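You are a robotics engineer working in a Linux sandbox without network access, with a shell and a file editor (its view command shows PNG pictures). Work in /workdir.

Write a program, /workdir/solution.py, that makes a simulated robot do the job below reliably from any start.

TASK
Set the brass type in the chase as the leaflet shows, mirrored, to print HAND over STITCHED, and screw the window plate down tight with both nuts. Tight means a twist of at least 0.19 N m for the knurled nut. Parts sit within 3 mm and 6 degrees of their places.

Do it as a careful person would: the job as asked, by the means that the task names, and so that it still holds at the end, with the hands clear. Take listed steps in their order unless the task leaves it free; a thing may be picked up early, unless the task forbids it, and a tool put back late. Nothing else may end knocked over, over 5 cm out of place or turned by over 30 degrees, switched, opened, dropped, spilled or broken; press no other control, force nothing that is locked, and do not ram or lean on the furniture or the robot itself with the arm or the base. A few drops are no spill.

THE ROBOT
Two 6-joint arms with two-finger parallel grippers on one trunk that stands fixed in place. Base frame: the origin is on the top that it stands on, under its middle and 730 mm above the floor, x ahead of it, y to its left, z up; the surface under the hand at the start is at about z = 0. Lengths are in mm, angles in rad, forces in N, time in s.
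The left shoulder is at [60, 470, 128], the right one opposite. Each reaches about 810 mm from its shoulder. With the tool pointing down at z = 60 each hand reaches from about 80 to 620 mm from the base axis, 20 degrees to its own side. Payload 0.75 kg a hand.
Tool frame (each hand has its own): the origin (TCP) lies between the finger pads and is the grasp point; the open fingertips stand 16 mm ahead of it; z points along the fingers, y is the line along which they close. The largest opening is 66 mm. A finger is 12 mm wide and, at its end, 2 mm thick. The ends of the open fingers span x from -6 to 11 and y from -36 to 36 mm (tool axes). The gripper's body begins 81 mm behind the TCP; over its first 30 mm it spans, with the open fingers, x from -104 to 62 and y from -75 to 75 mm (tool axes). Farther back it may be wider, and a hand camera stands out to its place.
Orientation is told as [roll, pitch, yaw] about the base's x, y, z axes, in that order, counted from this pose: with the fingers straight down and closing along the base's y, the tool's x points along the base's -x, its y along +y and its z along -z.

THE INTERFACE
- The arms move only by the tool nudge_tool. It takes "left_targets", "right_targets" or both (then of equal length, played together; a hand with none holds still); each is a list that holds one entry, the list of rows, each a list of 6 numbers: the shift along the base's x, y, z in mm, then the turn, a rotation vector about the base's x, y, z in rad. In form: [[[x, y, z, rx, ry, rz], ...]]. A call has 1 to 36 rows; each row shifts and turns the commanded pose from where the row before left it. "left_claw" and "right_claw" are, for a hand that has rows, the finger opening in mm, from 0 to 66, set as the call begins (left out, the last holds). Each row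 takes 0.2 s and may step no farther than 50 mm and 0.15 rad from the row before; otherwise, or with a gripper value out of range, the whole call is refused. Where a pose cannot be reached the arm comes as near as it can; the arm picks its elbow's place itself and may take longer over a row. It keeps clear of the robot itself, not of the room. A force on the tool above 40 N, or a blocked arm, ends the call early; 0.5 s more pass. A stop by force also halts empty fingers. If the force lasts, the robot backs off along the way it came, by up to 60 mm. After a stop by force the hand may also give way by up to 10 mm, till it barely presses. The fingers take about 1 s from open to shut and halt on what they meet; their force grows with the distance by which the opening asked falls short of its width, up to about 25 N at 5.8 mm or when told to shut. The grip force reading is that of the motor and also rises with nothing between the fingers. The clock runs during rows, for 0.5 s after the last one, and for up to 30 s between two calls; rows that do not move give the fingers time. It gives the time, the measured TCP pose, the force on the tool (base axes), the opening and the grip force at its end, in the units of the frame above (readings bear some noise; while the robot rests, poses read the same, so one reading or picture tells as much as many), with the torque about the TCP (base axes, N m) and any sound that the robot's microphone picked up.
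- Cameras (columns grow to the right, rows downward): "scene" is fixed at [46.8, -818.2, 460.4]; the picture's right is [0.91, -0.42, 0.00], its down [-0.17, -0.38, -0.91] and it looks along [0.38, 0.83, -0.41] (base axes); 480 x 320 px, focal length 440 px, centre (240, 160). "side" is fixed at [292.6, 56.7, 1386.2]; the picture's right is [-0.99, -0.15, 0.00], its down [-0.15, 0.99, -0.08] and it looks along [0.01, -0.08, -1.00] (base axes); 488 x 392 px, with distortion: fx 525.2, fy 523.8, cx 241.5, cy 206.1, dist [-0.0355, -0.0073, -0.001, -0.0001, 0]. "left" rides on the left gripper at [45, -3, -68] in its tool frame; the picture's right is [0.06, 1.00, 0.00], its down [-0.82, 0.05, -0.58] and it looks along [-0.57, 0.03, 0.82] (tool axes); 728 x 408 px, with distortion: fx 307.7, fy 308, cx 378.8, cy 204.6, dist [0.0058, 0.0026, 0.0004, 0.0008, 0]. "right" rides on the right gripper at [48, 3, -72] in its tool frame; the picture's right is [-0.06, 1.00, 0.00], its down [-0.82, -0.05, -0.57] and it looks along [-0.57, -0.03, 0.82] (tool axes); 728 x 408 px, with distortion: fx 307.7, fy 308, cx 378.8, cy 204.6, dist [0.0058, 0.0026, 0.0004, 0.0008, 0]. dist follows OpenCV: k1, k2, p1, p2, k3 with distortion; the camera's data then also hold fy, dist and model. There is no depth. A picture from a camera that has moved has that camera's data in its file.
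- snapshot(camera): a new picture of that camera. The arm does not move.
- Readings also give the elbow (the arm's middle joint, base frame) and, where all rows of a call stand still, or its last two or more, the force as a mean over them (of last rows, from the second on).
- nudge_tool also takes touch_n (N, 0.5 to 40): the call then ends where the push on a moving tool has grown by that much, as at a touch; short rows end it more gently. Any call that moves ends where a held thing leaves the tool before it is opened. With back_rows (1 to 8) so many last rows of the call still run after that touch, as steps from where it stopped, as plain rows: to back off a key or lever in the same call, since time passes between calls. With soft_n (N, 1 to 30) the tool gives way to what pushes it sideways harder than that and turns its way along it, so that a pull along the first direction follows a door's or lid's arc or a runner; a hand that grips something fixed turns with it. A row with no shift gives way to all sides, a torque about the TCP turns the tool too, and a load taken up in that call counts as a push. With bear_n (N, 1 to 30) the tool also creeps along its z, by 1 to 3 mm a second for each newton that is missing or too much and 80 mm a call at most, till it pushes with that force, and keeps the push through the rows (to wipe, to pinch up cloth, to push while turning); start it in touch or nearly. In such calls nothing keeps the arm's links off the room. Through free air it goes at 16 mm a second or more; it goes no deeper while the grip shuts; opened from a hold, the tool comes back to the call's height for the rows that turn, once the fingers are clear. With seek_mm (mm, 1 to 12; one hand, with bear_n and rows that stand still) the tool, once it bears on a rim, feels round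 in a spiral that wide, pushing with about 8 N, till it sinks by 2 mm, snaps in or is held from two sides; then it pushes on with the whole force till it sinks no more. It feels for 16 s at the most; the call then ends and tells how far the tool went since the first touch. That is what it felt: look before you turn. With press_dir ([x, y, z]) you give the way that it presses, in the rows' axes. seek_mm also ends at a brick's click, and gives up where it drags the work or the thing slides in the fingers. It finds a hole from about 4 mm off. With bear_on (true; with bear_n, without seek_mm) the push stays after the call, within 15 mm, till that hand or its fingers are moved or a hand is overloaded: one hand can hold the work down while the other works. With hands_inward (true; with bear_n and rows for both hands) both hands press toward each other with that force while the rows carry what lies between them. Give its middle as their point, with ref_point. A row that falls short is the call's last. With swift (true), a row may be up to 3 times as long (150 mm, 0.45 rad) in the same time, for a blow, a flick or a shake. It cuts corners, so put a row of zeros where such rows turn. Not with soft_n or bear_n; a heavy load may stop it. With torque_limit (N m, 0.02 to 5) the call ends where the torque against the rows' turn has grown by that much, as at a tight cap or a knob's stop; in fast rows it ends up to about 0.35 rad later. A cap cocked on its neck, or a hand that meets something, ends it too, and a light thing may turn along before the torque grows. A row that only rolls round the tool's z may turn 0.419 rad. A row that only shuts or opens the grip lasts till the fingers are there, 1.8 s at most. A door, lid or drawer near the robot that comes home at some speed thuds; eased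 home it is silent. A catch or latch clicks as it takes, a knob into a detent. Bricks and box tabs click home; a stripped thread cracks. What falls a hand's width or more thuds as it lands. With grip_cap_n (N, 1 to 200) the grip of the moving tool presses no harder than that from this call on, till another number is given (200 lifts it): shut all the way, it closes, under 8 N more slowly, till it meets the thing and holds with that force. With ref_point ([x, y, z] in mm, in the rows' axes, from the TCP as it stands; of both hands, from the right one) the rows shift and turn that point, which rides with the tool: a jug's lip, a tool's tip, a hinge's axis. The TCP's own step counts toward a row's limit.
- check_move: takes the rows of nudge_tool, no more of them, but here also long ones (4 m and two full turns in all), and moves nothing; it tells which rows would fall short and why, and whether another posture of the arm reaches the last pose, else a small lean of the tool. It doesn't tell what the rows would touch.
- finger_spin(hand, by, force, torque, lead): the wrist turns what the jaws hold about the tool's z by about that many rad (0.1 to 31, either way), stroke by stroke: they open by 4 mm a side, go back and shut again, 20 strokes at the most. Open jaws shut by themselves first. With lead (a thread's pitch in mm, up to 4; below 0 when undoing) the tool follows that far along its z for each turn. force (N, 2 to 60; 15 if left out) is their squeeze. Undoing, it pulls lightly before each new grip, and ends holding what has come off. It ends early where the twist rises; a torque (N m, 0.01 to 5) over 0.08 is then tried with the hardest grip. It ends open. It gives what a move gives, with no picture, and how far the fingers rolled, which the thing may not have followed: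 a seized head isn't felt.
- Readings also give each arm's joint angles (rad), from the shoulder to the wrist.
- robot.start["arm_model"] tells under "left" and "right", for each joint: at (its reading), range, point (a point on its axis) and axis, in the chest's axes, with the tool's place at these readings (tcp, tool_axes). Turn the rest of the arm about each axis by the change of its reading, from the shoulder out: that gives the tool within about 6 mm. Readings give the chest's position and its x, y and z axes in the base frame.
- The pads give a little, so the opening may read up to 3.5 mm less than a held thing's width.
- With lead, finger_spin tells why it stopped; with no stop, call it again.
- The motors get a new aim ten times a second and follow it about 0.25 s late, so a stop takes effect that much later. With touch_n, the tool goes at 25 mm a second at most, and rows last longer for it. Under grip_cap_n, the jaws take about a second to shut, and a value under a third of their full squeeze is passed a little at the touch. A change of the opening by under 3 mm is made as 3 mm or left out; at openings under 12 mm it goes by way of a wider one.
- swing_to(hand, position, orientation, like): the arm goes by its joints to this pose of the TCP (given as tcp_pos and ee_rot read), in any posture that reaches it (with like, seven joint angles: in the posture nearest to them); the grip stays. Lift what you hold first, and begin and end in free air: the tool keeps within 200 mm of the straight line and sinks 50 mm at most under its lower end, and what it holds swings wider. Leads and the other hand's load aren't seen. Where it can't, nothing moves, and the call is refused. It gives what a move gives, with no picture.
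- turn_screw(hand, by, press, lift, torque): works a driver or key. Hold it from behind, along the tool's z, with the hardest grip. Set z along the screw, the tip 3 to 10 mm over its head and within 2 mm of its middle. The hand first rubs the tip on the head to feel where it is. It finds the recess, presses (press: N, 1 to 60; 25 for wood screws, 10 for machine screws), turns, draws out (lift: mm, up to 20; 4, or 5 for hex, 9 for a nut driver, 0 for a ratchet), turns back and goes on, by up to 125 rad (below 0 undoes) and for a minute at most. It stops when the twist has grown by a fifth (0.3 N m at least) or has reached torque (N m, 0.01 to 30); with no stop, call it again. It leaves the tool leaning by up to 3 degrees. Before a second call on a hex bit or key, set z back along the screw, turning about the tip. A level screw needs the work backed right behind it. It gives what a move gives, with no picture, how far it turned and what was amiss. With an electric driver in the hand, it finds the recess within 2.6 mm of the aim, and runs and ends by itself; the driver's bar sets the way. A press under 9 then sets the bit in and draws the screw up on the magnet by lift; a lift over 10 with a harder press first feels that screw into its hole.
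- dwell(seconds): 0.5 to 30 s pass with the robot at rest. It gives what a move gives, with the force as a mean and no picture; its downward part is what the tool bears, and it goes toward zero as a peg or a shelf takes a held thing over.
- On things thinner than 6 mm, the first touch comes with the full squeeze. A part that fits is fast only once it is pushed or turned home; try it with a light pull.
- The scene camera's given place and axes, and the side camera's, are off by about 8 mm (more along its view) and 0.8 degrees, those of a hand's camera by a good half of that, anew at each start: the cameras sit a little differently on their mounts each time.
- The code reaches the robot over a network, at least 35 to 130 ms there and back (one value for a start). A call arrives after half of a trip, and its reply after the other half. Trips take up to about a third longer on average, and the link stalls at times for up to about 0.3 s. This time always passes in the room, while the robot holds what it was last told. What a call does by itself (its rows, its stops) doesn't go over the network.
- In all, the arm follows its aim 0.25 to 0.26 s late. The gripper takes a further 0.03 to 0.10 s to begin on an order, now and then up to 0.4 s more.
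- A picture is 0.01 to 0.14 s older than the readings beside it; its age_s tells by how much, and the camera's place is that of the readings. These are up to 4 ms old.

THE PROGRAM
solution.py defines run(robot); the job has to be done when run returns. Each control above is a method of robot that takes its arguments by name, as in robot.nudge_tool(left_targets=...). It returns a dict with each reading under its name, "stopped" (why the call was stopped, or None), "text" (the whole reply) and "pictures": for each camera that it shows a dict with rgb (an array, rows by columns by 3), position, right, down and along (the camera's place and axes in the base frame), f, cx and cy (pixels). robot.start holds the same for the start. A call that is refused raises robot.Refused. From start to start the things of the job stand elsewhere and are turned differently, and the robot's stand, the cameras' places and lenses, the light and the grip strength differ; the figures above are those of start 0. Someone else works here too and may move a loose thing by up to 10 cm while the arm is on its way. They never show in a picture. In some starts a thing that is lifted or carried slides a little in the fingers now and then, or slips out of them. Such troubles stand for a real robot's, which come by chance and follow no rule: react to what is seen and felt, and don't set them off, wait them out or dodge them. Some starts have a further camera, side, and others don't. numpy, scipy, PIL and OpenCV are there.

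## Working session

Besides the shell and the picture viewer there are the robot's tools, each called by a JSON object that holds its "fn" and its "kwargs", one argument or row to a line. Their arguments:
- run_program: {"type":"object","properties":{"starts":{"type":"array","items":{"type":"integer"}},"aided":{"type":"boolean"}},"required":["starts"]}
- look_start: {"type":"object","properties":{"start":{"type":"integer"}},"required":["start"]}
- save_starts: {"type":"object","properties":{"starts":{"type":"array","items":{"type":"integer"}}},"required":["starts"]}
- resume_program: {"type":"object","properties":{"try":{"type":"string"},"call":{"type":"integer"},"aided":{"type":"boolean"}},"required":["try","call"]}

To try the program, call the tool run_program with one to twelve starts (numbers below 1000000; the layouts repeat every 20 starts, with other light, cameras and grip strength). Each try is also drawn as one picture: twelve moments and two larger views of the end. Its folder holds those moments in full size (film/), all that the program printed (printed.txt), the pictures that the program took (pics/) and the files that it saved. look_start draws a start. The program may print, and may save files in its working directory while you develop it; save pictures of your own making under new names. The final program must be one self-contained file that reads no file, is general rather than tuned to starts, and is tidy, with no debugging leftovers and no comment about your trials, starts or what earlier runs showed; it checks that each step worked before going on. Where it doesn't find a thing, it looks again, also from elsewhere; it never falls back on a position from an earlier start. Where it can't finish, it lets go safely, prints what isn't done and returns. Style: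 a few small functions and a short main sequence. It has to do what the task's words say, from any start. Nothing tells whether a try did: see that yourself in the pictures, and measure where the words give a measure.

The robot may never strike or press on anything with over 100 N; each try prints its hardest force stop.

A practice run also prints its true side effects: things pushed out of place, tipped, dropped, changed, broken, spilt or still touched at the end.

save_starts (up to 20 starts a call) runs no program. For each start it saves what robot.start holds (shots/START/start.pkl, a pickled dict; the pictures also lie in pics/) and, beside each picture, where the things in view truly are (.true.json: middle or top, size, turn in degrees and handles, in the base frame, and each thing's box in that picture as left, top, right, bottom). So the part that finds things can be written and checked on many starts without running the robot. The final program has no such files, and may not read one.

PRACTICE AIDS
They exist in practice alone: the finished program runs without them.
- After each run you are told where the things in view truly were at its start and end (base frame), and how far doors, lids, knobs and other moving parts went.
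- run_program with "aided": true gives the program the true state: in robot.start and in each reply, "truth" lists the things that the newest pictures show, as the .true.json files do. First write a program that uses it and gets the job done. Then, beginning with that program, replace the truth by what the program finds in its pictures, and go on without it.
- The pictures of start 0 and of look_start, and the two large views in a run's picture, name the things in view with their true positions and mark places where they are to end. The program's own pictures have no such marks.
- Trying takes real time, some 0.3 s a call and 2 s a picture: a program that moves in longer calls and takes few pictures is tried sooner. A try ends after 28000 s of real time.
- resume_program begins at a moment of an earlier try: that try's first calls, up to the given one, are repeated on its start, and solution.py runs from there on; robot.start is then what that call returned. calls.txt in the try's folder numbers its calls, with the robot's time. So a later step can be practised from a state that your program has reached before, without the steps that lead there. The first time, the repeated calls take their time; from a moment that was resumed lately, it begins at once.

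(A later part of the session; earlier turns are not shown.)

```bash
cd /workdir && cat src/f_arm.py src/g_bench.py
```

```text
# ---------------------------------------------------------------- the arms

TRAVEL = 110


class Arm:
    """One arm. Its poses are the hand's: level when the fingers point down, x away from the camera, z up."""

    USED = [0, 1, 3, 4, 5, 6]

    def __init__(self, robot, hand):
        self.robot, self.hand, self.side = robot, hand, 1 if hand == "left" else -1
        model = robot.start["arm_model"][hand]
        chest = frame(np.transpose(robot.start["chest axes"]), robot.start["chest position"])
        self.at, self.ranges = np.array(model["at"])[self.USED], np.array(model["range"])[self.USED]
        self.points = apply(chest, model["point"])[self.USED]
        self.axes = unit(np.array(model["axis"])[self.USED] @ chest[:3, :3].T)
        self.home = chest @ frame(rot(rotvec(np.transpose(model["tool_axes"]))), model["tcp"]) @ turn(Y * PI)
        self.read(robot.start)
        self.mount = self.given_mount = inv(self.pose) @ camera_pose(robot.start["pictures"][hand])
        self.aim, self.plan, self.way, self.held = self.pose, self.joints, np.zeros(6), None

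    def read(self, reply):
        self.reply, self.opening = reply, reply[self.hand + "_opening"]
        axes = Rotation.from_euler("xyz", reply[self.hand + "_ee_rot"]).as_matrix()
        self.pose = frame(axes, reply[self.hand + "_tcp_pos"])
        self.joints = self.solve(self.pose, np.array(reply[self.hand + "_joint angles"])[self.USED])

    def forward(self, joints):
        """The hand's pose at these joint angles, and its Jacobian."""
        pose, axes, points = np.eye(4), [], []
        for axis, point, angle in zip(self.axes, self.points, joints - self.at):
            axes.append(pose[:3, :3] @ axis)
            points.append(apply(pose, point))
            spin = rot(axis * angle)
            pose = pose @ frame(spin, point - spin @ point)
        pose = pose @ self.home
        return pose, np.c_[np.cross(axes, pose[:3, 3] - points), axes].T

    def solve(self, pose, near=None):
        """Joint angles for the pose: close to those given, or else with the elbow up and the wrist unwound."""
        if near is None:
            out = pose[:2, 3] + 200 * pose[:2, 2] - self.points[0, :2]
            bearing, first = (np.arctan2(v[1], v[0]) for v in (out, self.home[:2, 3] - self.points[0, :2]))
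            near = np.array([self.at[0] + (bearing - first) * self.axes[0, 2], 0.3, 1.2, 0, 1.6, 0])
            reached, jacobian = self.forward(near)
            near[5] = wrap(heading(pose) - heading(reached)) * np.sign(jacobian[5, 5])
        joints, weights = np.array(near, float), np.array([1, 1, 1, 200, 200, 200])
        for _ in range(30):
            reached, jacobian = self.forward(joints)
            error, jacobian = between(reached, pose) * weights, jacobian * weights[:, None]
            if norm(error) < 0.002:
                break
            step = np.linalg.solve(jacobian.T @ jacobian + 4 * np.eye(6), jacobian.T @ error)
            joints += step * min(1, 0.4 / abs(step).max())
        return joints

    def strain(self, poses):
        """How awkward each pose is for the arm: 0 if it is easy, without end if it is near a joint's limit."""
        upper, fore, hand = norm(np.diff([*self.points[[1, 2, 4]], self.home[:3, 3]], axis=0))
        wrist = poses[..., :3, 3] + hand * poses[..., :3, 2] - self.points[1]
        bend = np.arccos(np.clip((norm(wrist) ** 2 - upper ** 2 - fore ** 2) / (2 * upper * fore), -1, 1))
        slope = (np.arcsin(unit(wrist)[..., 2]) - bend / 2)[..., None]
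        forearm = np.einsum("...i,...ij", unit(wrist * (1, 1, 0)) * np.cos(slope) + Z * np.sin(slope), poses[..., :3, :3])
        roll, pitch = abs(np.arctan2(forearm[..., 1], forearm[..., 0])), np.arccos(-forearm[..., 2])
        easy = (bend > 0.3) & (bend < 2.7) & (slope[..., 0] + bend > 0.27) & (pitch < 2.1) & (roll < 2.8)
        return np.where(easy, 0.6 * np.maximum(0.75 - bend, 0) + np.maximum(bend - 2.3, 0) + 0.02 * roll ** 2, np.inf)

    def lag(self, joints, way):
        """How far friction and weight leave each joint behind its aim when it moves that way."""
        reach = abs(self.forward(joints)[1][2, 1])
        return np.where(way > 0, [4, 0, 3, 3, 4, 4], [-3, -0.095 * reach, -17, -3, -5, -4]) / 1000

    def route(self, joints, goal, pace):
        """Joint angles along a straight line to the goal, the wrist turning the way that it has room for."""
        start, end = self.forward(joints)[0], self.solve(goal)
        count = int(max(norm(goal[:3, 3] - start[:3, 3]) / pace, abs(end - joints)[3:].max() / 0.14)) + 1
        for share in np.arange(1, count + 1) / count:
            blend = joints + share * (end - joints)
            place = start[:3, 3] + share * (goal[:3, 3] - start[:3, 3])
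            yield self.solve(frame(self.forward(blend)[0][:3, :3], place), blend)

    def push(self, *goals, pace=10, opening=None):
        """Go on from the last goal, whether or not something has held the hand back."""
        lag, aims = self.solve(self.aim, self.plan) - self.plan, []
        for goal in goals:
            for joints in list(self.route(self.plan, goal, pace)):
                step = joints - self.plan
                way = np.where(abs(step) > 0.001, np.sign(step), self.way)
                fresh = (way != self.way) | (abs(step) > 0.02)
                lag = np.where(fresh, self.lag(joints, way), lag)
                if not aims and (fresh & (abs(step) < 0.02))[1:3].any():
                    aims.append(self.forward(self.plan + lag)[0])
                aims.append(self.forward(joints + lag)[0])
                self.plan, self.way = joints, way
        self.send(aims, opening)

    def go(self, *goals, pace=45, opening=None):
        """Move through free air from where the hand is."""
        self.plan = self.joints
        self.push(*goals, pace=pace, opening=opening)

    def travel(self, goal, opening=None):
        """Go over the top of everything, and make the aim known again if the arm has fallen short."""
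        high = [shift(z=TRAVEL - pose[2, 3]) @ pose for pose in (self.pose, goal) if pose[2, 3] < TRAVEL - 15]
        self.go(*(high if norm(goal[:2, 3] - self.pose[:2, 3]) > 20 else []), goal, goal, opening=opening)
        if norm(between(self.pose, goal) * [1, 1, 1, 200, 200, 200]) > 20:
            self.swing(goal)

    def settle(self, goal, within=1.0, tries=4):
        for _ in range(tries):
            if norm(between(self.pose, goal) * [1, 1, 0.6, 40, 40, 70]) < within:
                break
            self.go(goal)

    def relax(self):
        """Aim at where the hand is, so that it presses on nothing and stays put when it lets go."""
        self.plan, self.way = self.joints, np.zeros(6)
        self.send([self.forward(self.joints + 0.8 * self.lag(self.joints, 1) + 0.2 * self.lag(self.joints, -1))[0]])

    def send(self, aims, opening=None):
        rows = []
        for aim in aims:
            step = between(self.aim, aim)
            count = int(max(norm(step[:3]) / 49, norm(step[3:]) / 0.148)) + 1
            rows += [(step / count).tolist()] * count
            self.aim = aim
        claw = {} if opening is None else {self.hand + "_claw": opening}
        for first in range(0, len(rows), 36):
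            self.read(self.robot.nudge_tool(**{self.hand + "_targets": [rows[first:first + 36]]}, **claw))
            if self.reply["stopped"]:
                raise Trouble(self.reply["stopped"])

    def grip(self, opening):
        self.send([self.aim] * 2, opening)

    def swing(self, goal):
        """Go by the joints, which also makes the aim known again."""
        angles = Rotation.from_matrix(goal[:3, :3]).as_euler("xyz").tolist()
        self.plan, self.way, self.aim = self.solve(goal), np.zeros(6), goal
        like = np.insert(self.plan, 2, 0).tolist()
        self.read(self.robot.swing_to(hand=self.hand, position=goal[:3, 3].tolist(), orientation=angles, like=like))

    def view(self, picture):
        return View(picture, camera_pose(picture) @ inv(self.given_mount), self.mount)

    def look(self):
        return self.view(self.robot.snapshot(camera=self.hand)["pictures"][self.hand]).hide_fingers(self.opening)

    def park(self):
        self.swing(upright(230, 380 * self.side, 250, 0))

    def calibrate(self):
        """Find where the camera truly sits, from the start's picture and from the parking place."""
        first = find_mount(self.view(self.robot.start["pictures"][self.hand]), self.opening)
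        self.park()
        second = find_mount(self.view(self.robot.snapshot(camera=self.hand)["pictures"][self.hand]), self.opening)
        self.mount = max(first, second, key=lambda result: result[1])[0]


# ---------------------------------------------------------------- the bench

MAT = 15.0
SPOTS = grid(np.arange(120, 521, 20), np.arange(-400, 401, 20), [MAT])
DISC = np.array([point for point in grid(np.arange(-36, 37, 9), np.arange(-36, 37, 9), [0]) if norm(point) < 38])


class Bench:
    """The two arms, and what is known of the things before them."""

    def __init__(self, robot):
        self.arms = [Arm(robot, hand) for hand in HANDS]
        self.arm, self.chase, self.count, self.surveys = None, None, 0, 0
        self.things, self.failed, self.fixed = [], [], []
        self.free, self.green = np.zeros(len(SPOTS), bool), np.zeros(len(SPOTS), bool)

    def use(self, arm):
        if self.arm not in (None, arm):
            self.arm.travel(shift(z=max(0, 160 - self.arm.pose[2, 3])) @ self.arm.pose)
            self.arm.park()
        self.arm = arm

    def viewpoints(self):
        """Arms and poses from which the whole table shows; they differ from one survey to the next."""
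        back, aside, height = [(0, 0, 220), (40, 40, 170), (15, -25, 190)][self.surveys % 3]
        self.surveys += 1
        rows = [(130, 0.3), (170 + back, 0), (255 + back, 0), (340 + back, 0), (400, -0.15)]
        return [(arm, shift(x, arm.side * y, height) @ turn(Y * pitch)) for arm in self.arms
                for y, order in ((320 + aside, 1), (135 + aside, -1)) for x, pitch in rows[::order]]

    def pictures(self, viewpoints):
        for arm, pose in viewpoints:
            self.use(arm)
            arm.travel(pose, 66)
            yield arm.look()

    def survey(self):
        """Look at everything afresh."""
        views = list(self.pictures(self.viewpoints()))
        chase, share = find_flat(views, CHASES[self.count])
        self.chase, self.things = chase if share > 0.5 else None, []
        for view in views:
            self.note_room(view)
        for view in views:
            self.note_things(view)
        if not self.fixed:
            plate, share = find_flat(views, SHAPES[PLATE])
            self.things += [Thing(PLATE, plate, share)] * bool(share > 0.5)

    def note_room(self, view):
        """Note where the mat is, and where it is bare."""
        seen = view.mat(SPOTS[:, None] + DISC)
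        near = norm(SPOTS - view.eye) < 2 * (view.eye[2] - MAT)
        covered, bare = (seen < 0).sum(1) > 1, (seen > 0).mean(1) > 0.8
        self.free = np.where(near & (covered | bare), ~covered, self.free)
        self.green |= near & (view.mat(SPOTS) > 0) & ((seen > 0).mean(1) > 0.3)

    def behind_mat(self, point):
        """Whether the point lies beyond the mat's far edge, where the leaflet stands."""
        edge = SPOTS[self.green & (abs(SPOTS[:, 1] - np.clip(point[1], -150, 150)) < 50), 0]
        return point[0] > edge.max(initial=0) + 45 + 0.2 * max(0, abs(point[1]) - 150)

    def note_things(self, view, around=None):
        """Add the loose things in the picture to those known. Around the given point they replace the old ones."""
        chase, margin = self.chase, 45
        if chase is not None and view.shows(view.project(apply(chase, grid([-60, 0, 60], [-30, 30], [0])))).any():
            pose, share, count = locate(view, CHASES[self.count], chase, 33)
            if share > 0.5 and count > 100:
                chase, margin = pose, 0

        def loose(point):
            taken = [slot(index)[:3, 3] for index in range(self.count)] + self.fixed
            near = [norm((apply(inv(chase), point) - place)[:2]) < 10 + margin for place in taken if chase is not None]
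            return not any(near) and not self.behind_mat(point)

        def wanted(point):
            return loose(point) and (around is None or norm(point[:2] - around[:2]) < 120)

        blocks = find_blocks(view, wanted) if self.count < len(TYPE) else []
        seen = [thing for thing in blocks + find_nuts(view, wanted) if loose(middle_of(thing))]
        if around is not None:
            self.things = [thing for thing in self.things if thing.name == PLATE or not self.in_plain_sight(thing, view)
                           or norm(middle_of(thing)[:2] - around[:2]) > 100]
            self.chase = self.chase if margin else chase
        for thing in seen:
            same = [old for old in self.things if old.name != PLATE and old.view is not view
                    and norm(middle_of(old)[:2] - middle_of(thing)[:2]) < (45 if old.name == thing.name else 16)]
            if around is not None or all(worth(old) < worth(thing) for old in same):
                self.forget(*same)
                self.things.append(thing)
        return seen

    @staticmethod
    def in_plain_sight(thing, view):
        return view.shows(view.project(middle_of(thing) + DISC * 0.7)).all()

    def forget(self, *things):
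        self.things = [thing for thing in self.things if not any(thing is other for other in things)]

    def search_for(self, names, near):
        """Look around, beginning where the thing was last known, till one with any of these names shows."""
        if PLATE in names:
            return self.survey()
        viewpoints = sorted(self.viewpoints(), key=lambda viewpoint: (
            viewpoint[0].side * near[1] < 0, norm(viewpoint[1][:2, 3] - near[:2])))
        for view in self.pictures(viewpoints):
            self.note_room(view)
            self.note_things(view)
            if any(thing.name in names and thing.quality > 0.77 for thing in self.things):
                return

    def obstacles(self, thing):
        """Boxes that the hand keeps clear of when it goes for the thing: the pose and half the size of each."""
        boxes = [(np.eye(4), (45, 45, 20)), (np.eye(4), (22, 22, 600)), (self.chase @ shift(z=-8), (118, 38, 8))]
        boxes += [(shift(*arm.points[1, :2]), size) for arm in self.arms for size in ((85, 85, 20), (55, 55, 160))]
        boxes += [(self.chase @ slot(index) @ shift(z=12), (7.2, 7, 12)) for index in range(self.count)]
        for other in self.things:
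            if other.name == PLATE != thing.name or norm(middle_of(other)[:2] - middle_of(thing)[:2]) > 10:
                size = {NUT: (13, 13, 4.5), PLATE: (113, 29, 2)}.get(other.name, (7.2, 9, 12))
                boxes.append((frame(other.pose[:3, :3], middle_of(other)), size))
        return boxes


def worth(thing):
    """How far a sighting is to be trusted."""
    return thing.quality - (norm(middle_of(thing) - thing.view.eye) / 2000 if thing.view else 0.3)
```

```bash
cd /workdir && cat src/h_plan.py src/i_move.py src/j_set.py src/w_main.py log.py dev.py
```

```text
# ---------------------------------------------------------------- choosing a grip

# hold: the hand's pose in the thing's frame; lean: about the closing axis when it lets go; None if that rights it.
Grip = namedtuple("Grip", "cost arm thing hold opening lean direct")
LEANS = np.radians([0, 10, -10, 20, -20, 32, -32])
PAD = shift(3.5, 0, 11)
HOVER, DETOUR = 65, 3.0
HOUSING = np.array([[x, y, z] for z, reach in ((81, 104), (104, 125), (170, 125)) for x, y in [
    (reach, 0), (reach - 8, 30), (reach - 8, -30), (50, 65), (50, -65), (0, 75), (0, -75), (-45, 55), (-45, -55),
    (-62, 0)]] + [[-58, 20, 58], [-58, -20, 58]])


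def finger_points(opening, heights=(0, 7, 14, 24)):
    return np.array([[x, side * (opening / 2 + y), h - 16] for h in heights for side in (-1, 1)
                     for x in (-8.9 - 0.18 * h, -3.8, 1.3 + 0.37 * h) for y in (0, 2 + 0.45 * h)])


def crowding(hands, opening, boxes, floor):
    """How close the open hand comes to the boxes at each pose: 0 with room to spare, high if it would touch."""
    local = np.vstack([finger_points(opening), HOUSING])
    margin = np.where(local[:, 2] > 40, 7, 0)
    points = local @ hands[:, :3, :3].transpose(0, 2, 1) + hands[:, None, :3, 3]
    gaps = np.where(margin, points[..., 2] - floor - MAT, 99)
    for pose, size in boxes:
        near = norm(hands[:, :2, 3] - pose[:2, 3]) < 220 + size[0]
        gaps[near] = np.minimum(gaps[near], norm(np.maximum(abs(apply(inv(pose), points[near])) - size, 0)))
    return np.interp((gaps - margin).min(1), [-7, 0, 2.5, 8], [12, 6, 0.6, 0])


def effort(arm, hands):
    return np.maximum(arm.strain(hands), arm.strain(hands @ shift(z=HOVER)))


def twins(thing):
    """The thing in each pose in which it looks the same."""
    if thing.name != NUT:
        turns = [turn(Z * half) for half in (0, PI)[:1 + (thing.name in HALF_WAY_ROUND)]]
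    elif stands(thing):
        turns = [turn(Z * angle) for angle in np.arange(6) * PI / 6]
    else:
        level = turn(Z * np.arctan2(thing.pose[2, 1], thing.pose[2, 0]))
        turns = [level, level @ turn(Y * PI)]
    return [thing._replace(pose=thing.pose @ step) for step in turns]


def holds(thing):
    """The ways in which the fingers can take the thing: hold, width and lean."""
    pose, floor, round_ = thing.pose, corners(thing)[:, 2].min(), thing.name == NUT
    widths = {NUT: (None, 26, 9), PLATE: (None, 57.6, None)}.get(thing.name, (14.5, 14, 23))
    for axis, width in enumerate(widths):
        if width is None or abs(pose[2, axis]) > 0.45:
            continue
        for closing in (pose[:3, axis], -pose[:3, axis]):
            up = pose[:3, 2] if stands(thing) else unit(Z - closing * closing[2])
            for lean in LEANS:
                axes = np.c_[np.cross(closing, up), closing, up] @ rot(Y * lean)
                if round_ or thing.name == PLATE:
                    pad = apply(pose, Z * 2.5) - 2 * axes[:, 0] * round_ if stands(thing) else pose[:3, 3]
                elif stands(thing):
                    aside = -2 - 8 * max(0, axes[:, 2] @ pose[:3, 0]) if axis == 1 else 0
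                    pad = apply(pose, (aside, 0, body_top(thing.name) - 4.6))
                else:
                    pad = apply(pose, Z * (12.5 if axis < 2 else 11))
                hand = frame(axes, pad) @ PAD
                clear = floor + 2 - apply(hand, finger_points(width, [0]))[:, 2].min()
                yield inv(pose) @ shift(z=max(0, clear) * (thing.name != PLATE)) @ hand, width, lean


def fit_to_set(name, hold):
    """Whether a thing so held can go straight to its place, without the fingers meeting the type."""
    limit = {NUT: 0.12, PLATE: 0.45}.get(name, 0.65)
    if abs(hold[1, 1]) < 0.95 or hold[2, 2] < np.cos(limit):
        return False
    if name in (NUT, PLATE):
        return abs(hold[0, 3]) < (5 if name == NUT else 25)
    fingers = apply(hold, finger_points(0, np.arange(0, 20, 1.5)))
    beside = fingers[fingers[:, 2] < body_top(name) + 0.5]
    return len(beside) > 24 and beside[:, 0].max() < 7 and beside[:, 2].min() > 5.5


def righting(hold):
    """The lean that brings a thing so held nearest to upright, and the tilt that is then left."""
    tilt = np.arctan2(hold[2, 0], hold[2, 2])
    lean = np.clip(-tilt, -0.66, 0.58)
    return lean, tilt + lean


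def grips(bench, thing, seat):
    """All grips on the thing, with what each costs apart from reaching it."""
    for twin in twins(thing):
        for hold, width, lean in holds(twin):
            left = righting(hold)[1]
            rights = abs(hold[2, 1]) < 0.3 and -0.01 < left < (0.55 if twin.pose[2, 2] > -0.7 else 2.0)
            for arm in bench.arms:
                at_seat = effort(arm, bench.chase @ seat @ hold) if fit_to_set(thing.name, hold) else np.inf
                direct = at_seat < np.inf if stands(thing) else rights
                onward = DETOUR if not direct else at_seat + 0.2 * (hold[0, 0] < 0) if stands(thing) else 2 * left
                cost = onward + abs(lean) + 0.05 * (arm is not bench.arm)
                yield Grip(cost, arm, twin, hold, min(width + 14, 66), None if rights else lean, direct)


def beside_mat(grip):
    """Whether the thing lies on the table so near the mat that a finger would come down on the mat."""
    view, level = grip.thing.view, corners(grip.thing)[:, 2].min() + MAT
    if view is None or grip.thing.name == PLATE:
        return False
    ring = view.mat(np.c_[circle(24) + middle_of(grip.thing)[:2], np.full(20, level)])
    fingers = apply(grip.thing.pose @ grip.hold, finger_points(grip.opening + 2, [0, 6, 12]))
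    low = fingers[fingers[:, 2] < level]
    return (ring > 0).sum() < 0.55 * (ring != 0).sum() and (view.mat(low * (1, 1, 0) + Z * level) > 0).any()


def resting_place(bench, grip, seat):
    """The best place on the mat for a thing held by this grip: cost, the hand's pose there and the thing at rest."""
    lean, left = righting(grip.hold) if grip.lean is None else (grip.lean, 0)
    held = grip.thing._replace(pose=turn(Y * lean) @ inv(grip.hold), view=None)
    hand = shift(*-middle_of(held)[:2], -corners(held)[:, 2].min()) @ turn(Y * lean)
    rested = held._replace(pose=turn(-Y * wrap(left, PI / 2)) @ held.pose)
    rested = rested._replace(pose=shift(*-middle_of(rested)[:2], -corners(rested)[:, 2].min()) @ rested.pose)
    places = np.array([upright(*spot, yaw) for spot in SPOTS[bench.free] for yaw in np.arange(12) * PI / 6]).reshape(-1, 4, 4)
    cost = effort(grip.arm, places @ hand) + norm(places[:, :3, 3] - (bench.chase @ seat)[:3, 3]) / 1000
    best = np.argsort(cost)[:min(500, np.isfinite(cost).sum())]
    if not len(best):
        return np.inf, None, None
    places, cost, boxes = places[best], cost[best], bench.obstacles(grip.thing)
    onward = np.full(len(places), DETOUR)
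    for then in grips(bench, rested, seat):
        if then.direct:
            hands = places @ then.thing.pose @ then.hold
            price = then.cost + effort(then.arm, hands)
            better = price < onward
            price[better] += crowding(hands[better], then.opening, boxes, MAT)
            onward = np.minimum(onward, price)
    cost += onward + crowding(places @ hand, grip.opening, boxes, MAT)
    return cost.min(), places[cost.argmin()] @ hand, rested._replace(pose=places[cost.argmin()] @ rested.pose)


def choose_grip(bench, thing, seat):
    """The best grip on the thing: one that takes it to its seat or rights it, or else leads to such a one."""
    boxes, floor, options = bench.obstacles(thing), corners(thing)[:, 2].min(), []
    for grip in grips(bench, thing, seat):
        hand = grip.thing.pose @ grip.hold
        cost = grip.cost + effort(grip.arm, hand)
        if cost < np.inf:
            cost += sum(norm(between(hand, tried) * [1, 1, 1, 100, 100, 100]) < 30 for tried in bench.failed)
            for narrow in (0, 5)[:2 - (thing.name == PLATE)]:
                grip = grip._replace(opening=grip.opening - narrow)
                room = crowding(hand[None], grip.opening, boxes, floor)[0] + 5 * beside_mat(grip)
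                options.append(grip._replace(cost=cost + room + narrow / 25))
    options.sort(key=lambda grip: grip.cost)
    if not options or options[0].direct:
        return next(iter(options), None)
    best = np.inf, options[0]
    for grip in options[:24]:
        if grip.cost + 0.5 < best[0]:
            best = min(best, (grip.cost + resting_place(bench, grip, seat)[0], grip), key=lambda pair: pair[0])
    return best[1]


# ---------------------------------------------------------------- taking and putting down

def refit(view, thing, reach):
    """The thing as it shows in a new picture, if it is within reach of where it was."""
    shape, free = SHAPES[thing.name], 0.001 if thing.name == NUT else 0.1
    if thing.name == PLATE:
        pose, share, count = locate(view, shape, thing.pose, reach)
    else:
        guess = search(view, shape, thing.pose, (reach, reach, reach / 2), 1.5)
        pose, share, count = fit(view, shape, guess, [8, 8, 8, .04, .04, free], axes=guess[:3, :3])
    if share < 0.5 or count < 30:
        raise Trouble(f"the {title(thing.name)} is not where it was")
    return Thing(thing.name, pose, share, view)


def sight(bench, hint, grip):
    """Look at a known thing from just above; what really lies there, if anything."""
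    bench.use(grip.arm)
    grip.arm.travel(grip.thing.pose @ grip.hold @ shift(-8, 0, HOVER), max(grip.opening, 50))
    view = grip.arm.look()
    bench.forget(hint)
    bench.note_room(view)
    seen = bench.note_things(view, middle_of(hint))
    if hint.name == PLATE:
        seen = [refit(view, hint, 36)]
        bench.things += seen
    seen = [thing for thing in seen if could_be(thing, hint.name) or hint.name == UNREAD != NUT != thing.name]
    seen = [thing for thing in seen if norm(middle_of(thing)[:2] - middle_of(hint)[:2]) < 60]
    return min(seen, key=lambda thing: norm(middle_of(thing) - middle_of(hint)), default=None)


def could_be(thing, name):
    """Whether it is the part of that name, or a block whose face does not show."""
    return thing.name == name or name in [*TYPE, UNREAD] and thing.name in (BLANK, UNREAD) and (
        thing.name == UNREAD or not stands(thing))


def find(bench, name, seat):
    """Bring a hand over a thing that could be the named part; the grip for it."""
    thing, searches, last = None, 0, bench.chase[:3, 3]
    for _ in range(25):
        known = [other for other in bench.things if could_be(other, name)]
        hint = thing or max(known, key=lambda other: worth(other) + 0.1 * stands(other) + 0.2 * (other.name == name),
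                            default=None)
        if hint is None:
            if searches == 3:
                break
            searches += 1
            bench.search_for([name, UNREAD][:1 + (name in TYPE)], last)
            continue
        last, grip = middle_of(hint), choose_grip(bench, hint, seat)
        if grip is None:
            bench.forget(hint)
            thing = None
            continue
        turned = norm(between(grip.arm.pose, grip.thing.pose @ grip.hold)[3:])
        if thing and grip.arm is bench.arm and turned < 0.45:
            return grip
        thing = sight(bench, hint, grip)
        thing = thing if thing and could_be(thing, name) else None
    raise Unfinished(f"the {title(name)} was not found within reach")


def pick(bench, grip):
    """Close in on the thing by sight, take it and lift it."""
    arm, thing = grip.arm, grip.thing
    bench.failed.append(thing.pose @ grip.hold)
    for up, reach in ((30, 9), (13, 4.5), (0, 3), (0, 3), (0, 3)):
        goal = thing.pose @ grip.hold @ shift(z=up)
        arm.go(goal, pace=20 if up > 20 else 9, opening=grip.opening)
        arm.settle(goal, 2 if up else 1.2, 2)
        thing = refit(arm.look(), thing, reach)
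        off = abs((inv(thing.pose @ grip.hold) @ arm.pose)[:3, 3])
        if (off < (1.3, 2.5, 1.8)).all():
            break
    arm.grip(0)
    if arm.opening < 6:
        raise Trouble("the fingers shut on nothing")
    bench.forget(*[other for other in bench.things if other.view is grip.thing.view
                   and norm(middle_of(other) - middle_of(grip.thing)) < 5])
    arm.held = grip._replace(thing=thing, hold=inv(thing.pose) @ arm.pose)
    arm.go(shift(z=15) @ arm.pose, shift(z=HOVER) @ arm.pose, pace=20)
    bench.note_room(watch_held(arm))
    bench.failed.pop()


def watch_held(arm):
    """A new picture, with the hold brought up to date from it, and the held thing masked."""
    view, thing = arm.look(), arm.held.thing
    shape, pose, share = SHAPES[thing.name], view.hand @ inv(arm.held.hold), 0
    spread = [3, 1, 3, .02, .08, 0.001 if thing.name == NUT else .02]
    for lean in (0, 0.001, 0.2, -0.2, 0.45, -0.45) if arm.opening > 6 else ():
        pad = view.hand @ inv(PAD)
        guess = pad @ turn(Y * lean) @ inv(pad) @ view.hand @ inv(arm.held.hold)
        guess = search(view, shape, guess, (6, 6, 6), 1.5) if lean else guess
        result = fit(view, shape, guess, spread, spans=(4, 3, 2, 2), axes=view.hand[:3, :3])
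        pose, share = max((pose, share), result[:2], key=lambda pair: pair[1])
        if share > 0.68:
            break
    if share < 0.4:
        raise Trouble(f"the {title(thing.name)} is not in the fingers")
    arm.held = arm.held._replace(thing=thing._replace(pose=pose), hold=inv(pose) @ view.hand)
    if thing.name != PLATE:
        view.hide(view.silhouette(arm.held.thing))
    return view


def lower(arm, goal):
    """Go down to about the goal in short steps, till the held thing rests on something."""
    arm.go(goal @ shift(z=14), shift(z=14) @ goal, pace=20)
    for z in range(9, -20, -5):
        before = arm.pose[2, 3]
        arm.push(shift(z=z) @ goal, pace=3)
        if before - arm.pose[2, 3] < 2 and arm.pose[2, 3] - goal[2, 3] - z > 4:
            break


def let_go(arm, opening):
    arm.relax()
    arm.grip(opening)
    arm.held = None
    arm.go(arm.pose @ shift(z=18), arm.pose @ shift(z=HOVER - 10), pace=14)


def put_aside(bench, seat):
    """Put the held thing on a bare part of the mat, upright if it can be, for a better grip."""
    arm = bench.arm
    for _ in range(5):
        _, hand, rested = resting_place(bench, arm.held, seat)
        if hand is None:
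            raise Unfinished("there is no room on the mat")
        if norm(between(arm.pose, hand @ shift(z=HOVER)) * [1, 1, 1, 100, 100, 100]) < 35:
            break
        arm.travel(hand @ shift(z=HOVER))
        bench.note_room(watch_held(arm))
    opening = arm.held.opening
    lower(arm, hand)
    let_go(arm, opening)
    bench.things.append(rested._replace(quality=1))


def regain(bench):
    """After trouble: lift the hand clear, make its aim known again, and note where a lost thing should be."""
    arm = bench.arm
    arm.aim, below = arm.pose, arm.pose[:3, 3] * (1, 1, 0) + Z * MAT
    if arm.held and arm.opening < 6:
        bench.things.append(Thing(arm.held.thing.name, upright(*below, heading(arm.held.thing.pose))))
        arm.held = None
    opening = None if arm.held else max(arm.opening, 24)
    arm.send([arm.aim, arm.aim, shift(z=max(20, TRAVEL - arm.pose[2, 3])) @ arm.pose], opening)
    arm.swing(arm.pose)


# ---------------------------------------------------------------- setting the parts

def watch_chase(bench, reach):
    """Bring the chase's pose and the hold up to date from one picture."""
    arm = bench.arm
    view = watch_held(arm) if arm.held else arm.look()
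    pose, share, count = locate(view, CHASES[bench.count], bench.chase, reach)
    if share < 0.4 or count < 60:
        raise Trouble("the chase is not where it was")
    bench.chase = pose
    return view


def offset(bench, seat, pose):
    """How far a thing is from its seat: along and about the seat's axes."""
    return between(np.eye(4), inv(bench.chase @ seat) @ pose)


def set_block(bench, seat):
    """Lower the block with one edge of its foot first, sweep it into the corner of the slot, then stand it straight."""
    arm = bench.arm

    def over(x, y, z, tilt=0.12):
        return bench.chase @ seat @ shift(x, y, z) @ turn(-X * tilt) @ arm.held.hold

    arm.travel(over(-8, -2, 60))
    watch_chase(bench, 30)
    for attempt in range(3):
        arm.go(over(-7, -2, 29))
        watch_chase(bench, 6)
        if not fit_to_set(arm.held.thing.name, arm.held.hold):
            return False
        for _ in range(3):
            arm.go(over(-4.5, -2, 10), pace=10)
            arm.settle(over(-4.5, -2, 10), 1.2, 2)
            watch_chase(bench, 2)
            if (abs(offset(bench, seat, arm.held.thing.pose)[:3] - (-4.5, -2, 10)) < (2, 1.5, 3)).all():
                break
        arm.go(over(-4.5, -2, 3), pace=4)
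        watch_chase(bench, 2)
        arm.push(over(4, -2, 2.5), pace=3)
        watch_chase(bench, 2)
        arm.push(over(3, -2, 0), over(3, 6, -1), pace=3)
        watch_chase(bench, 2)
        arm.push(over(3, 1, -2, 0), pace=3)
        watch_chase(bench, 2)
        arm.push(over(4, 0.5, -2, 0), pace=3)
        watch_chase(bench, 2)
        if (abs(offset(bench, seat, arm.held.thing.pose)) < (3, 1.5, 2.2, .06, .08, .08)).all():
            thing = arm.held.thing
            let_go(arm, 23)
            view = watch_chase(bench, 6)
            thing = refit(view, thing._replace(pose=bench.chase @ seat), 3)
            print("   seated", offset(bench, seat, thing.pose) * [1, 1, 1, 57, 57, 57], thing.quality)
            bench.count += 1
            return True
        arm.go(shift(z=12) @ arm.pose, pace=6)
    return False


# ---------------------------------------------------------------- the job

class Unfinished(Exception):
    """The job cannot be finished."""


def title(name):
    return {BLANK: "blank", "*": "lozenge", UNREAD: "block", NUT: NUT, PLATE: PLATE}.get(name, name + " block")


def mount(bench, name, seat, put_in):
    """Fetch the named part and put it in, by way of the mat where the first grip will not do."""
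    troubled, bench.failed = False, []
    for _ in range(14):
        try:
            if troubled:
                regain(bench)
            elif not bench.arm.held:
                pick(bench, find(bench, name, seat))
            troubled, held = False, bench.arm.held
            if held and held.direct and held.thing.name == name and fit_to_set(name, held.hold) and put_in(bench, seat):
                return
            if bench.arm.held:
                put_aside(bench, seat)
        except (Trouble, bench.arm.robot.Refused) as trouble:
            print("   TROUBLE", trouble)
            troubled = True
    raise Unfinished(f"the {title(name)} could not be put in")


def run(robot):
    bench = Bench(robot)
    for arm in bench.arms:
        arm.calibrate()
    bench.survey()
    for index, name in enumerate(TYPE):
        mount(bench, name, slot(index), set_block)


import pickle as _pk, time as _time, sys as _sys, traceback as _tb
np.set_printoptions(precision=1, suppress=True, linewidth=190)
LOG, _S = [], dict(t=0, calls=0)
def d6(a, b):
    m = inv(a) @ b
    return np.r_[m[:3, 3], np.degrees(rotvec(m))]
def _p(t): return "%s%s %s %.2f" % (t.name, "" if stands(t) else "~%.1f" % t.pose[2, 2], np.r_[middle_of(t), np.degrees(heading(t.pose))].round().astype(int), t.quality)
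def _logged_look(self):
    pic = self.robot.snapshot(camera=self.hand)["pictures"][self.hand]
    v = self.view(pic).hide_fingers(self.opening)
    f = _sys._getframe(1)
    while f.f_code.co_name in ("watch_held", "watch_chase", "w"): f = f.f_back
    LOG.append(dict(pic={**pic, "rgb": cv2.imencode(".png", pic["rgb"])[1]}, hand=v.hand, mount=self.mount, op=self.opening, h=self.hand, tag=f.f_code.co_name, t=self.reply["time"],
                    chase=_S["bench"].chase, count=_S["bench"].count, held=self.held and (self.held.thing.name, self.held.hold)))
    v.n = len(LOG) - 1
    return v
Arm.look = _logged_look
_read = Arm.read
def _logged_read(self, reply):
    _S["t"] = reply["time"]; _S["calls"] += 1; _read(self, reply)
Arm.read = _logged_read
_binit = Bench.__init__
def _init(self, robot):
    _S["bench"] = self; _binit(self, robot)
Bench.__init__ = _init
def _wrap(name, before=None, after=None, space=None):
    space = space or globals()
    f = space[name] if isinstance(space, dict) else getattr(space, name)
    def w(*a, **k):
        if before: print(before(*a, **k))
        r = f(*a, **k)
        if after: print(after(r, *a, **k))
        return r
    if isinstance(space, dict): space[name] = w
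    else: setattr(space, name, w)
def _state(b):
    return dict(chase=b.chase, count=b.count, things=[t._replace(view=None)[:3] for t in b.things], free=b.free, green=b.green, fixed=b.fixed, mounts=[a.mount for a in b.arms], t=_S["t"], n=len(LOG))
STATES = []
def _mount(b, name, seat, f):
    _S["seat"] = seat; STATES.append(_state(b))
    return "== %s %d  t=%.0f view %d real %.0f cpu %.0f" % (name, b.count, _S["t"], len(LOG), _time.time() - _T0, _time.process_time())
_wrap("mount", _mount)
_wrap("survey", None, lambda r, b: "survey chase %s free %d\n  " % (None if b.chase is None else d6(np.eye(4), b.chase), b.free.sum()) + "\n  ".join(map(_p, b.things)), Bench)
_wrap("search_for", lambda b, n, near: "  SEARCH %s near %s view %d" % (n, near, len(LOG)), None, Bench)
_wrap("sight", None, lambda r, b, h, g: "  sight v%d %s -> %s" % (len(LOG) - 1, _p(h), r and _p(r)))
_wrap("pick", lambda b, g: "  pick %s cost %.2f direct %d lean %s op %.0f hold %s" % (g.arm.hand, g.cost, g.direct, g.lean, g.opening, d6(np.eye(4), g.hold)),
      lambda r, b, g: "   held v%d op %.1f off %s" % (len(LOG) - 1, g.arm.opening, d6(g.hold, g.arm.held.hold)))
_wrap("put_aside", None, lambda r, b, s: "  ASIDE v%d %s" % (len(LOG) - 1, _p(b.things[-1])))
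_fit = fit
def fit(*a, **k):
    r = _fit(*a, **k); _S["q"] = _S.get("q", [])[-3:] + [r[1:]]; return r
_wrap("watch_chase", None, lambda r, b, reach: "    v%d %s q %.2f/%d %.2f/%d C %s F %s" % (len(LOG) - 1, b.arm.held and d6(b.chase @ _S["seat"], b.arm.held.thing.pose), *_S["q"][-2], *_S["q"][-1], d6(np.eye(4), b.chase)[[0, 1, 2, 5]], np.array(b.arm.reply[b.arm.hand + "_wrist_force"]).round().astype(int)))
_T0 = _time.time()
_run = run
def run(robot):
    try: globals().get("main", _run)(robot)
    except Exception: _tb.print_exc(file=_sys.stdout)
    finally:
        print("END t=%.0f calls %d views %d real %.0f cpu %.0f" % (_S["t"], _S["calls"], len(LOG), _time.time() - _T0, _time.process_time()))
        _pk.dump(LOG, open("log.pkl", "wb")); _pk.dump(STATES + [_state(_S["bench"])], open("states.pkl", "wb"))
import glob,pickle,time
for _f in sorted(glob.glob('/workdir/src/[a-w]_*.py')): exec(compile(open(_f).read(),_f,'exec'))
np.set_printoptions(precision=2,suppress=True,linewidth=190)
def show(im): return np.clip(255*(np.maximum(im[...,::-1],0)/230.)**0.7,0,255).astype(np.uint8)
def draw(v,bodies,box=None,sc=4,others=()):
    if box is None:
        c=v.project(bodies[0][1][:3,3]).astype(int); box=(c[0]-45,c[1]-45,c[0]+45,c[1]+45)
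    x0,y0,x1,y1=box; im=cv2.copyMakeBorder(show(v.rgb),300,300,300,300,0)[max(0,y0+300):y1+300,max(0,x0+300):x1+300]
    if im.shape[:2]!=(y1-y0,x1-x0): im=np.zeros((y1-y0,x1-x0,3),np.uint8)
    im=cv2.resize(im,None,fx=sc,fy=sc,interpolation=cv2.INTER_CUBIC)
    for i,(sh,p) in enumerate(bodies):
        l,n,ch=expected_edges(v,sh,p,[b for j,b in enumerate(bodies) if j!=i]+list(others))
        for u,c in zip((v.project(apply(p,l))-[x0,y0]+.5)*sc-.5,ch): cv2.circle(im,tuple((u*16).astype(int)),16 if sc>1.5 else 8,[(255,255,0),(255,0,0),(0,255,255),(0,255,0),(0,0,255)][c],-1,cv2.LINE_AA,4)
    return im
def sheet(ims,cols,out='view/a.png'):
    ims=list(ims);H=max(i.shape[0] for i in ims);W=max(i.shape[1] for i in ims)
    ims=[cv2.copyMakeBorder(i,0,H-i.shape[0],0,W-i.shape[1],0) for i in ims]
    while len(ims)%cols: ims.append(ims[0]*0)
    cv2.imwrite(out,np.vstack([np.hstack(ims[i:i+cols]) for i in range(0,len(ims),cols)]))
def label(im,t): cv2.putText(im,str(t),(3,14),0,0.5,(255,255,255),3); cv2.putText(im,str(t),(3,14),0,0.5,(0,0,0),1); return im
def read_hand(r,h): return frame(Rotation.from_euler('xyz',r[h+'_ee_rot']).as_matrix(),r[h+'_tcp_pos'])
def old_views(s):
    L=pickle.load(open(f'runs/006_start{s}/log.pkl','rb')); st=L[0]['o']; out=[]; M={}
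    given={h:inv(read_hand(st,h))@camera_pose(st['pictures'][h]) for h in HANDS}
    for l in L:
        if l['kind']=='snap' and l['tag']=='op66':
            h=l['h']; p=l['o']['pictures'][h]; M[h],q=find_mount(View(p,camera_pose(p)@inv(given[h]),given[h]),l['rd'][h+'_opening'])
    for l in L:
        if l['kind']=='snap':
            h=l['h']; p=l['o']['pictures'][h]; v=View(p,camera_pose(p)@inv(given[h]),M[h]).hide_fingers(l['rd'][h+'_opening']); v.tag=l['tag']; v.h=h; out.append(v)
    return st,out,M
def tname(n): return '_' if 'blank' in n else '*' if 'loz' in n else n[7].upper()
def d6(a,b):
    m=inv(a)@b; return np.r_[m[:3,3],np.degrees(rotvec(m))]
class Views:
    def __init__(s,run): s.L=pickle.load(open(glob.glob(f'/workdir/runs/{run}*/log.pkl')[0],'rb'))
    def __len__(s): return len(s.L)
    def __getitem__(s,i):
        l=s.L[i]; v=View({**l['pic'],'rgb':cv2.imdecode(l['pic']['rgb'],1)},l['hand'],l['mount']).hide_fingers(l['op']); v.tag=l['tag']; v.h=l['h']; v.op=l['op']; v.l=l; return v
```

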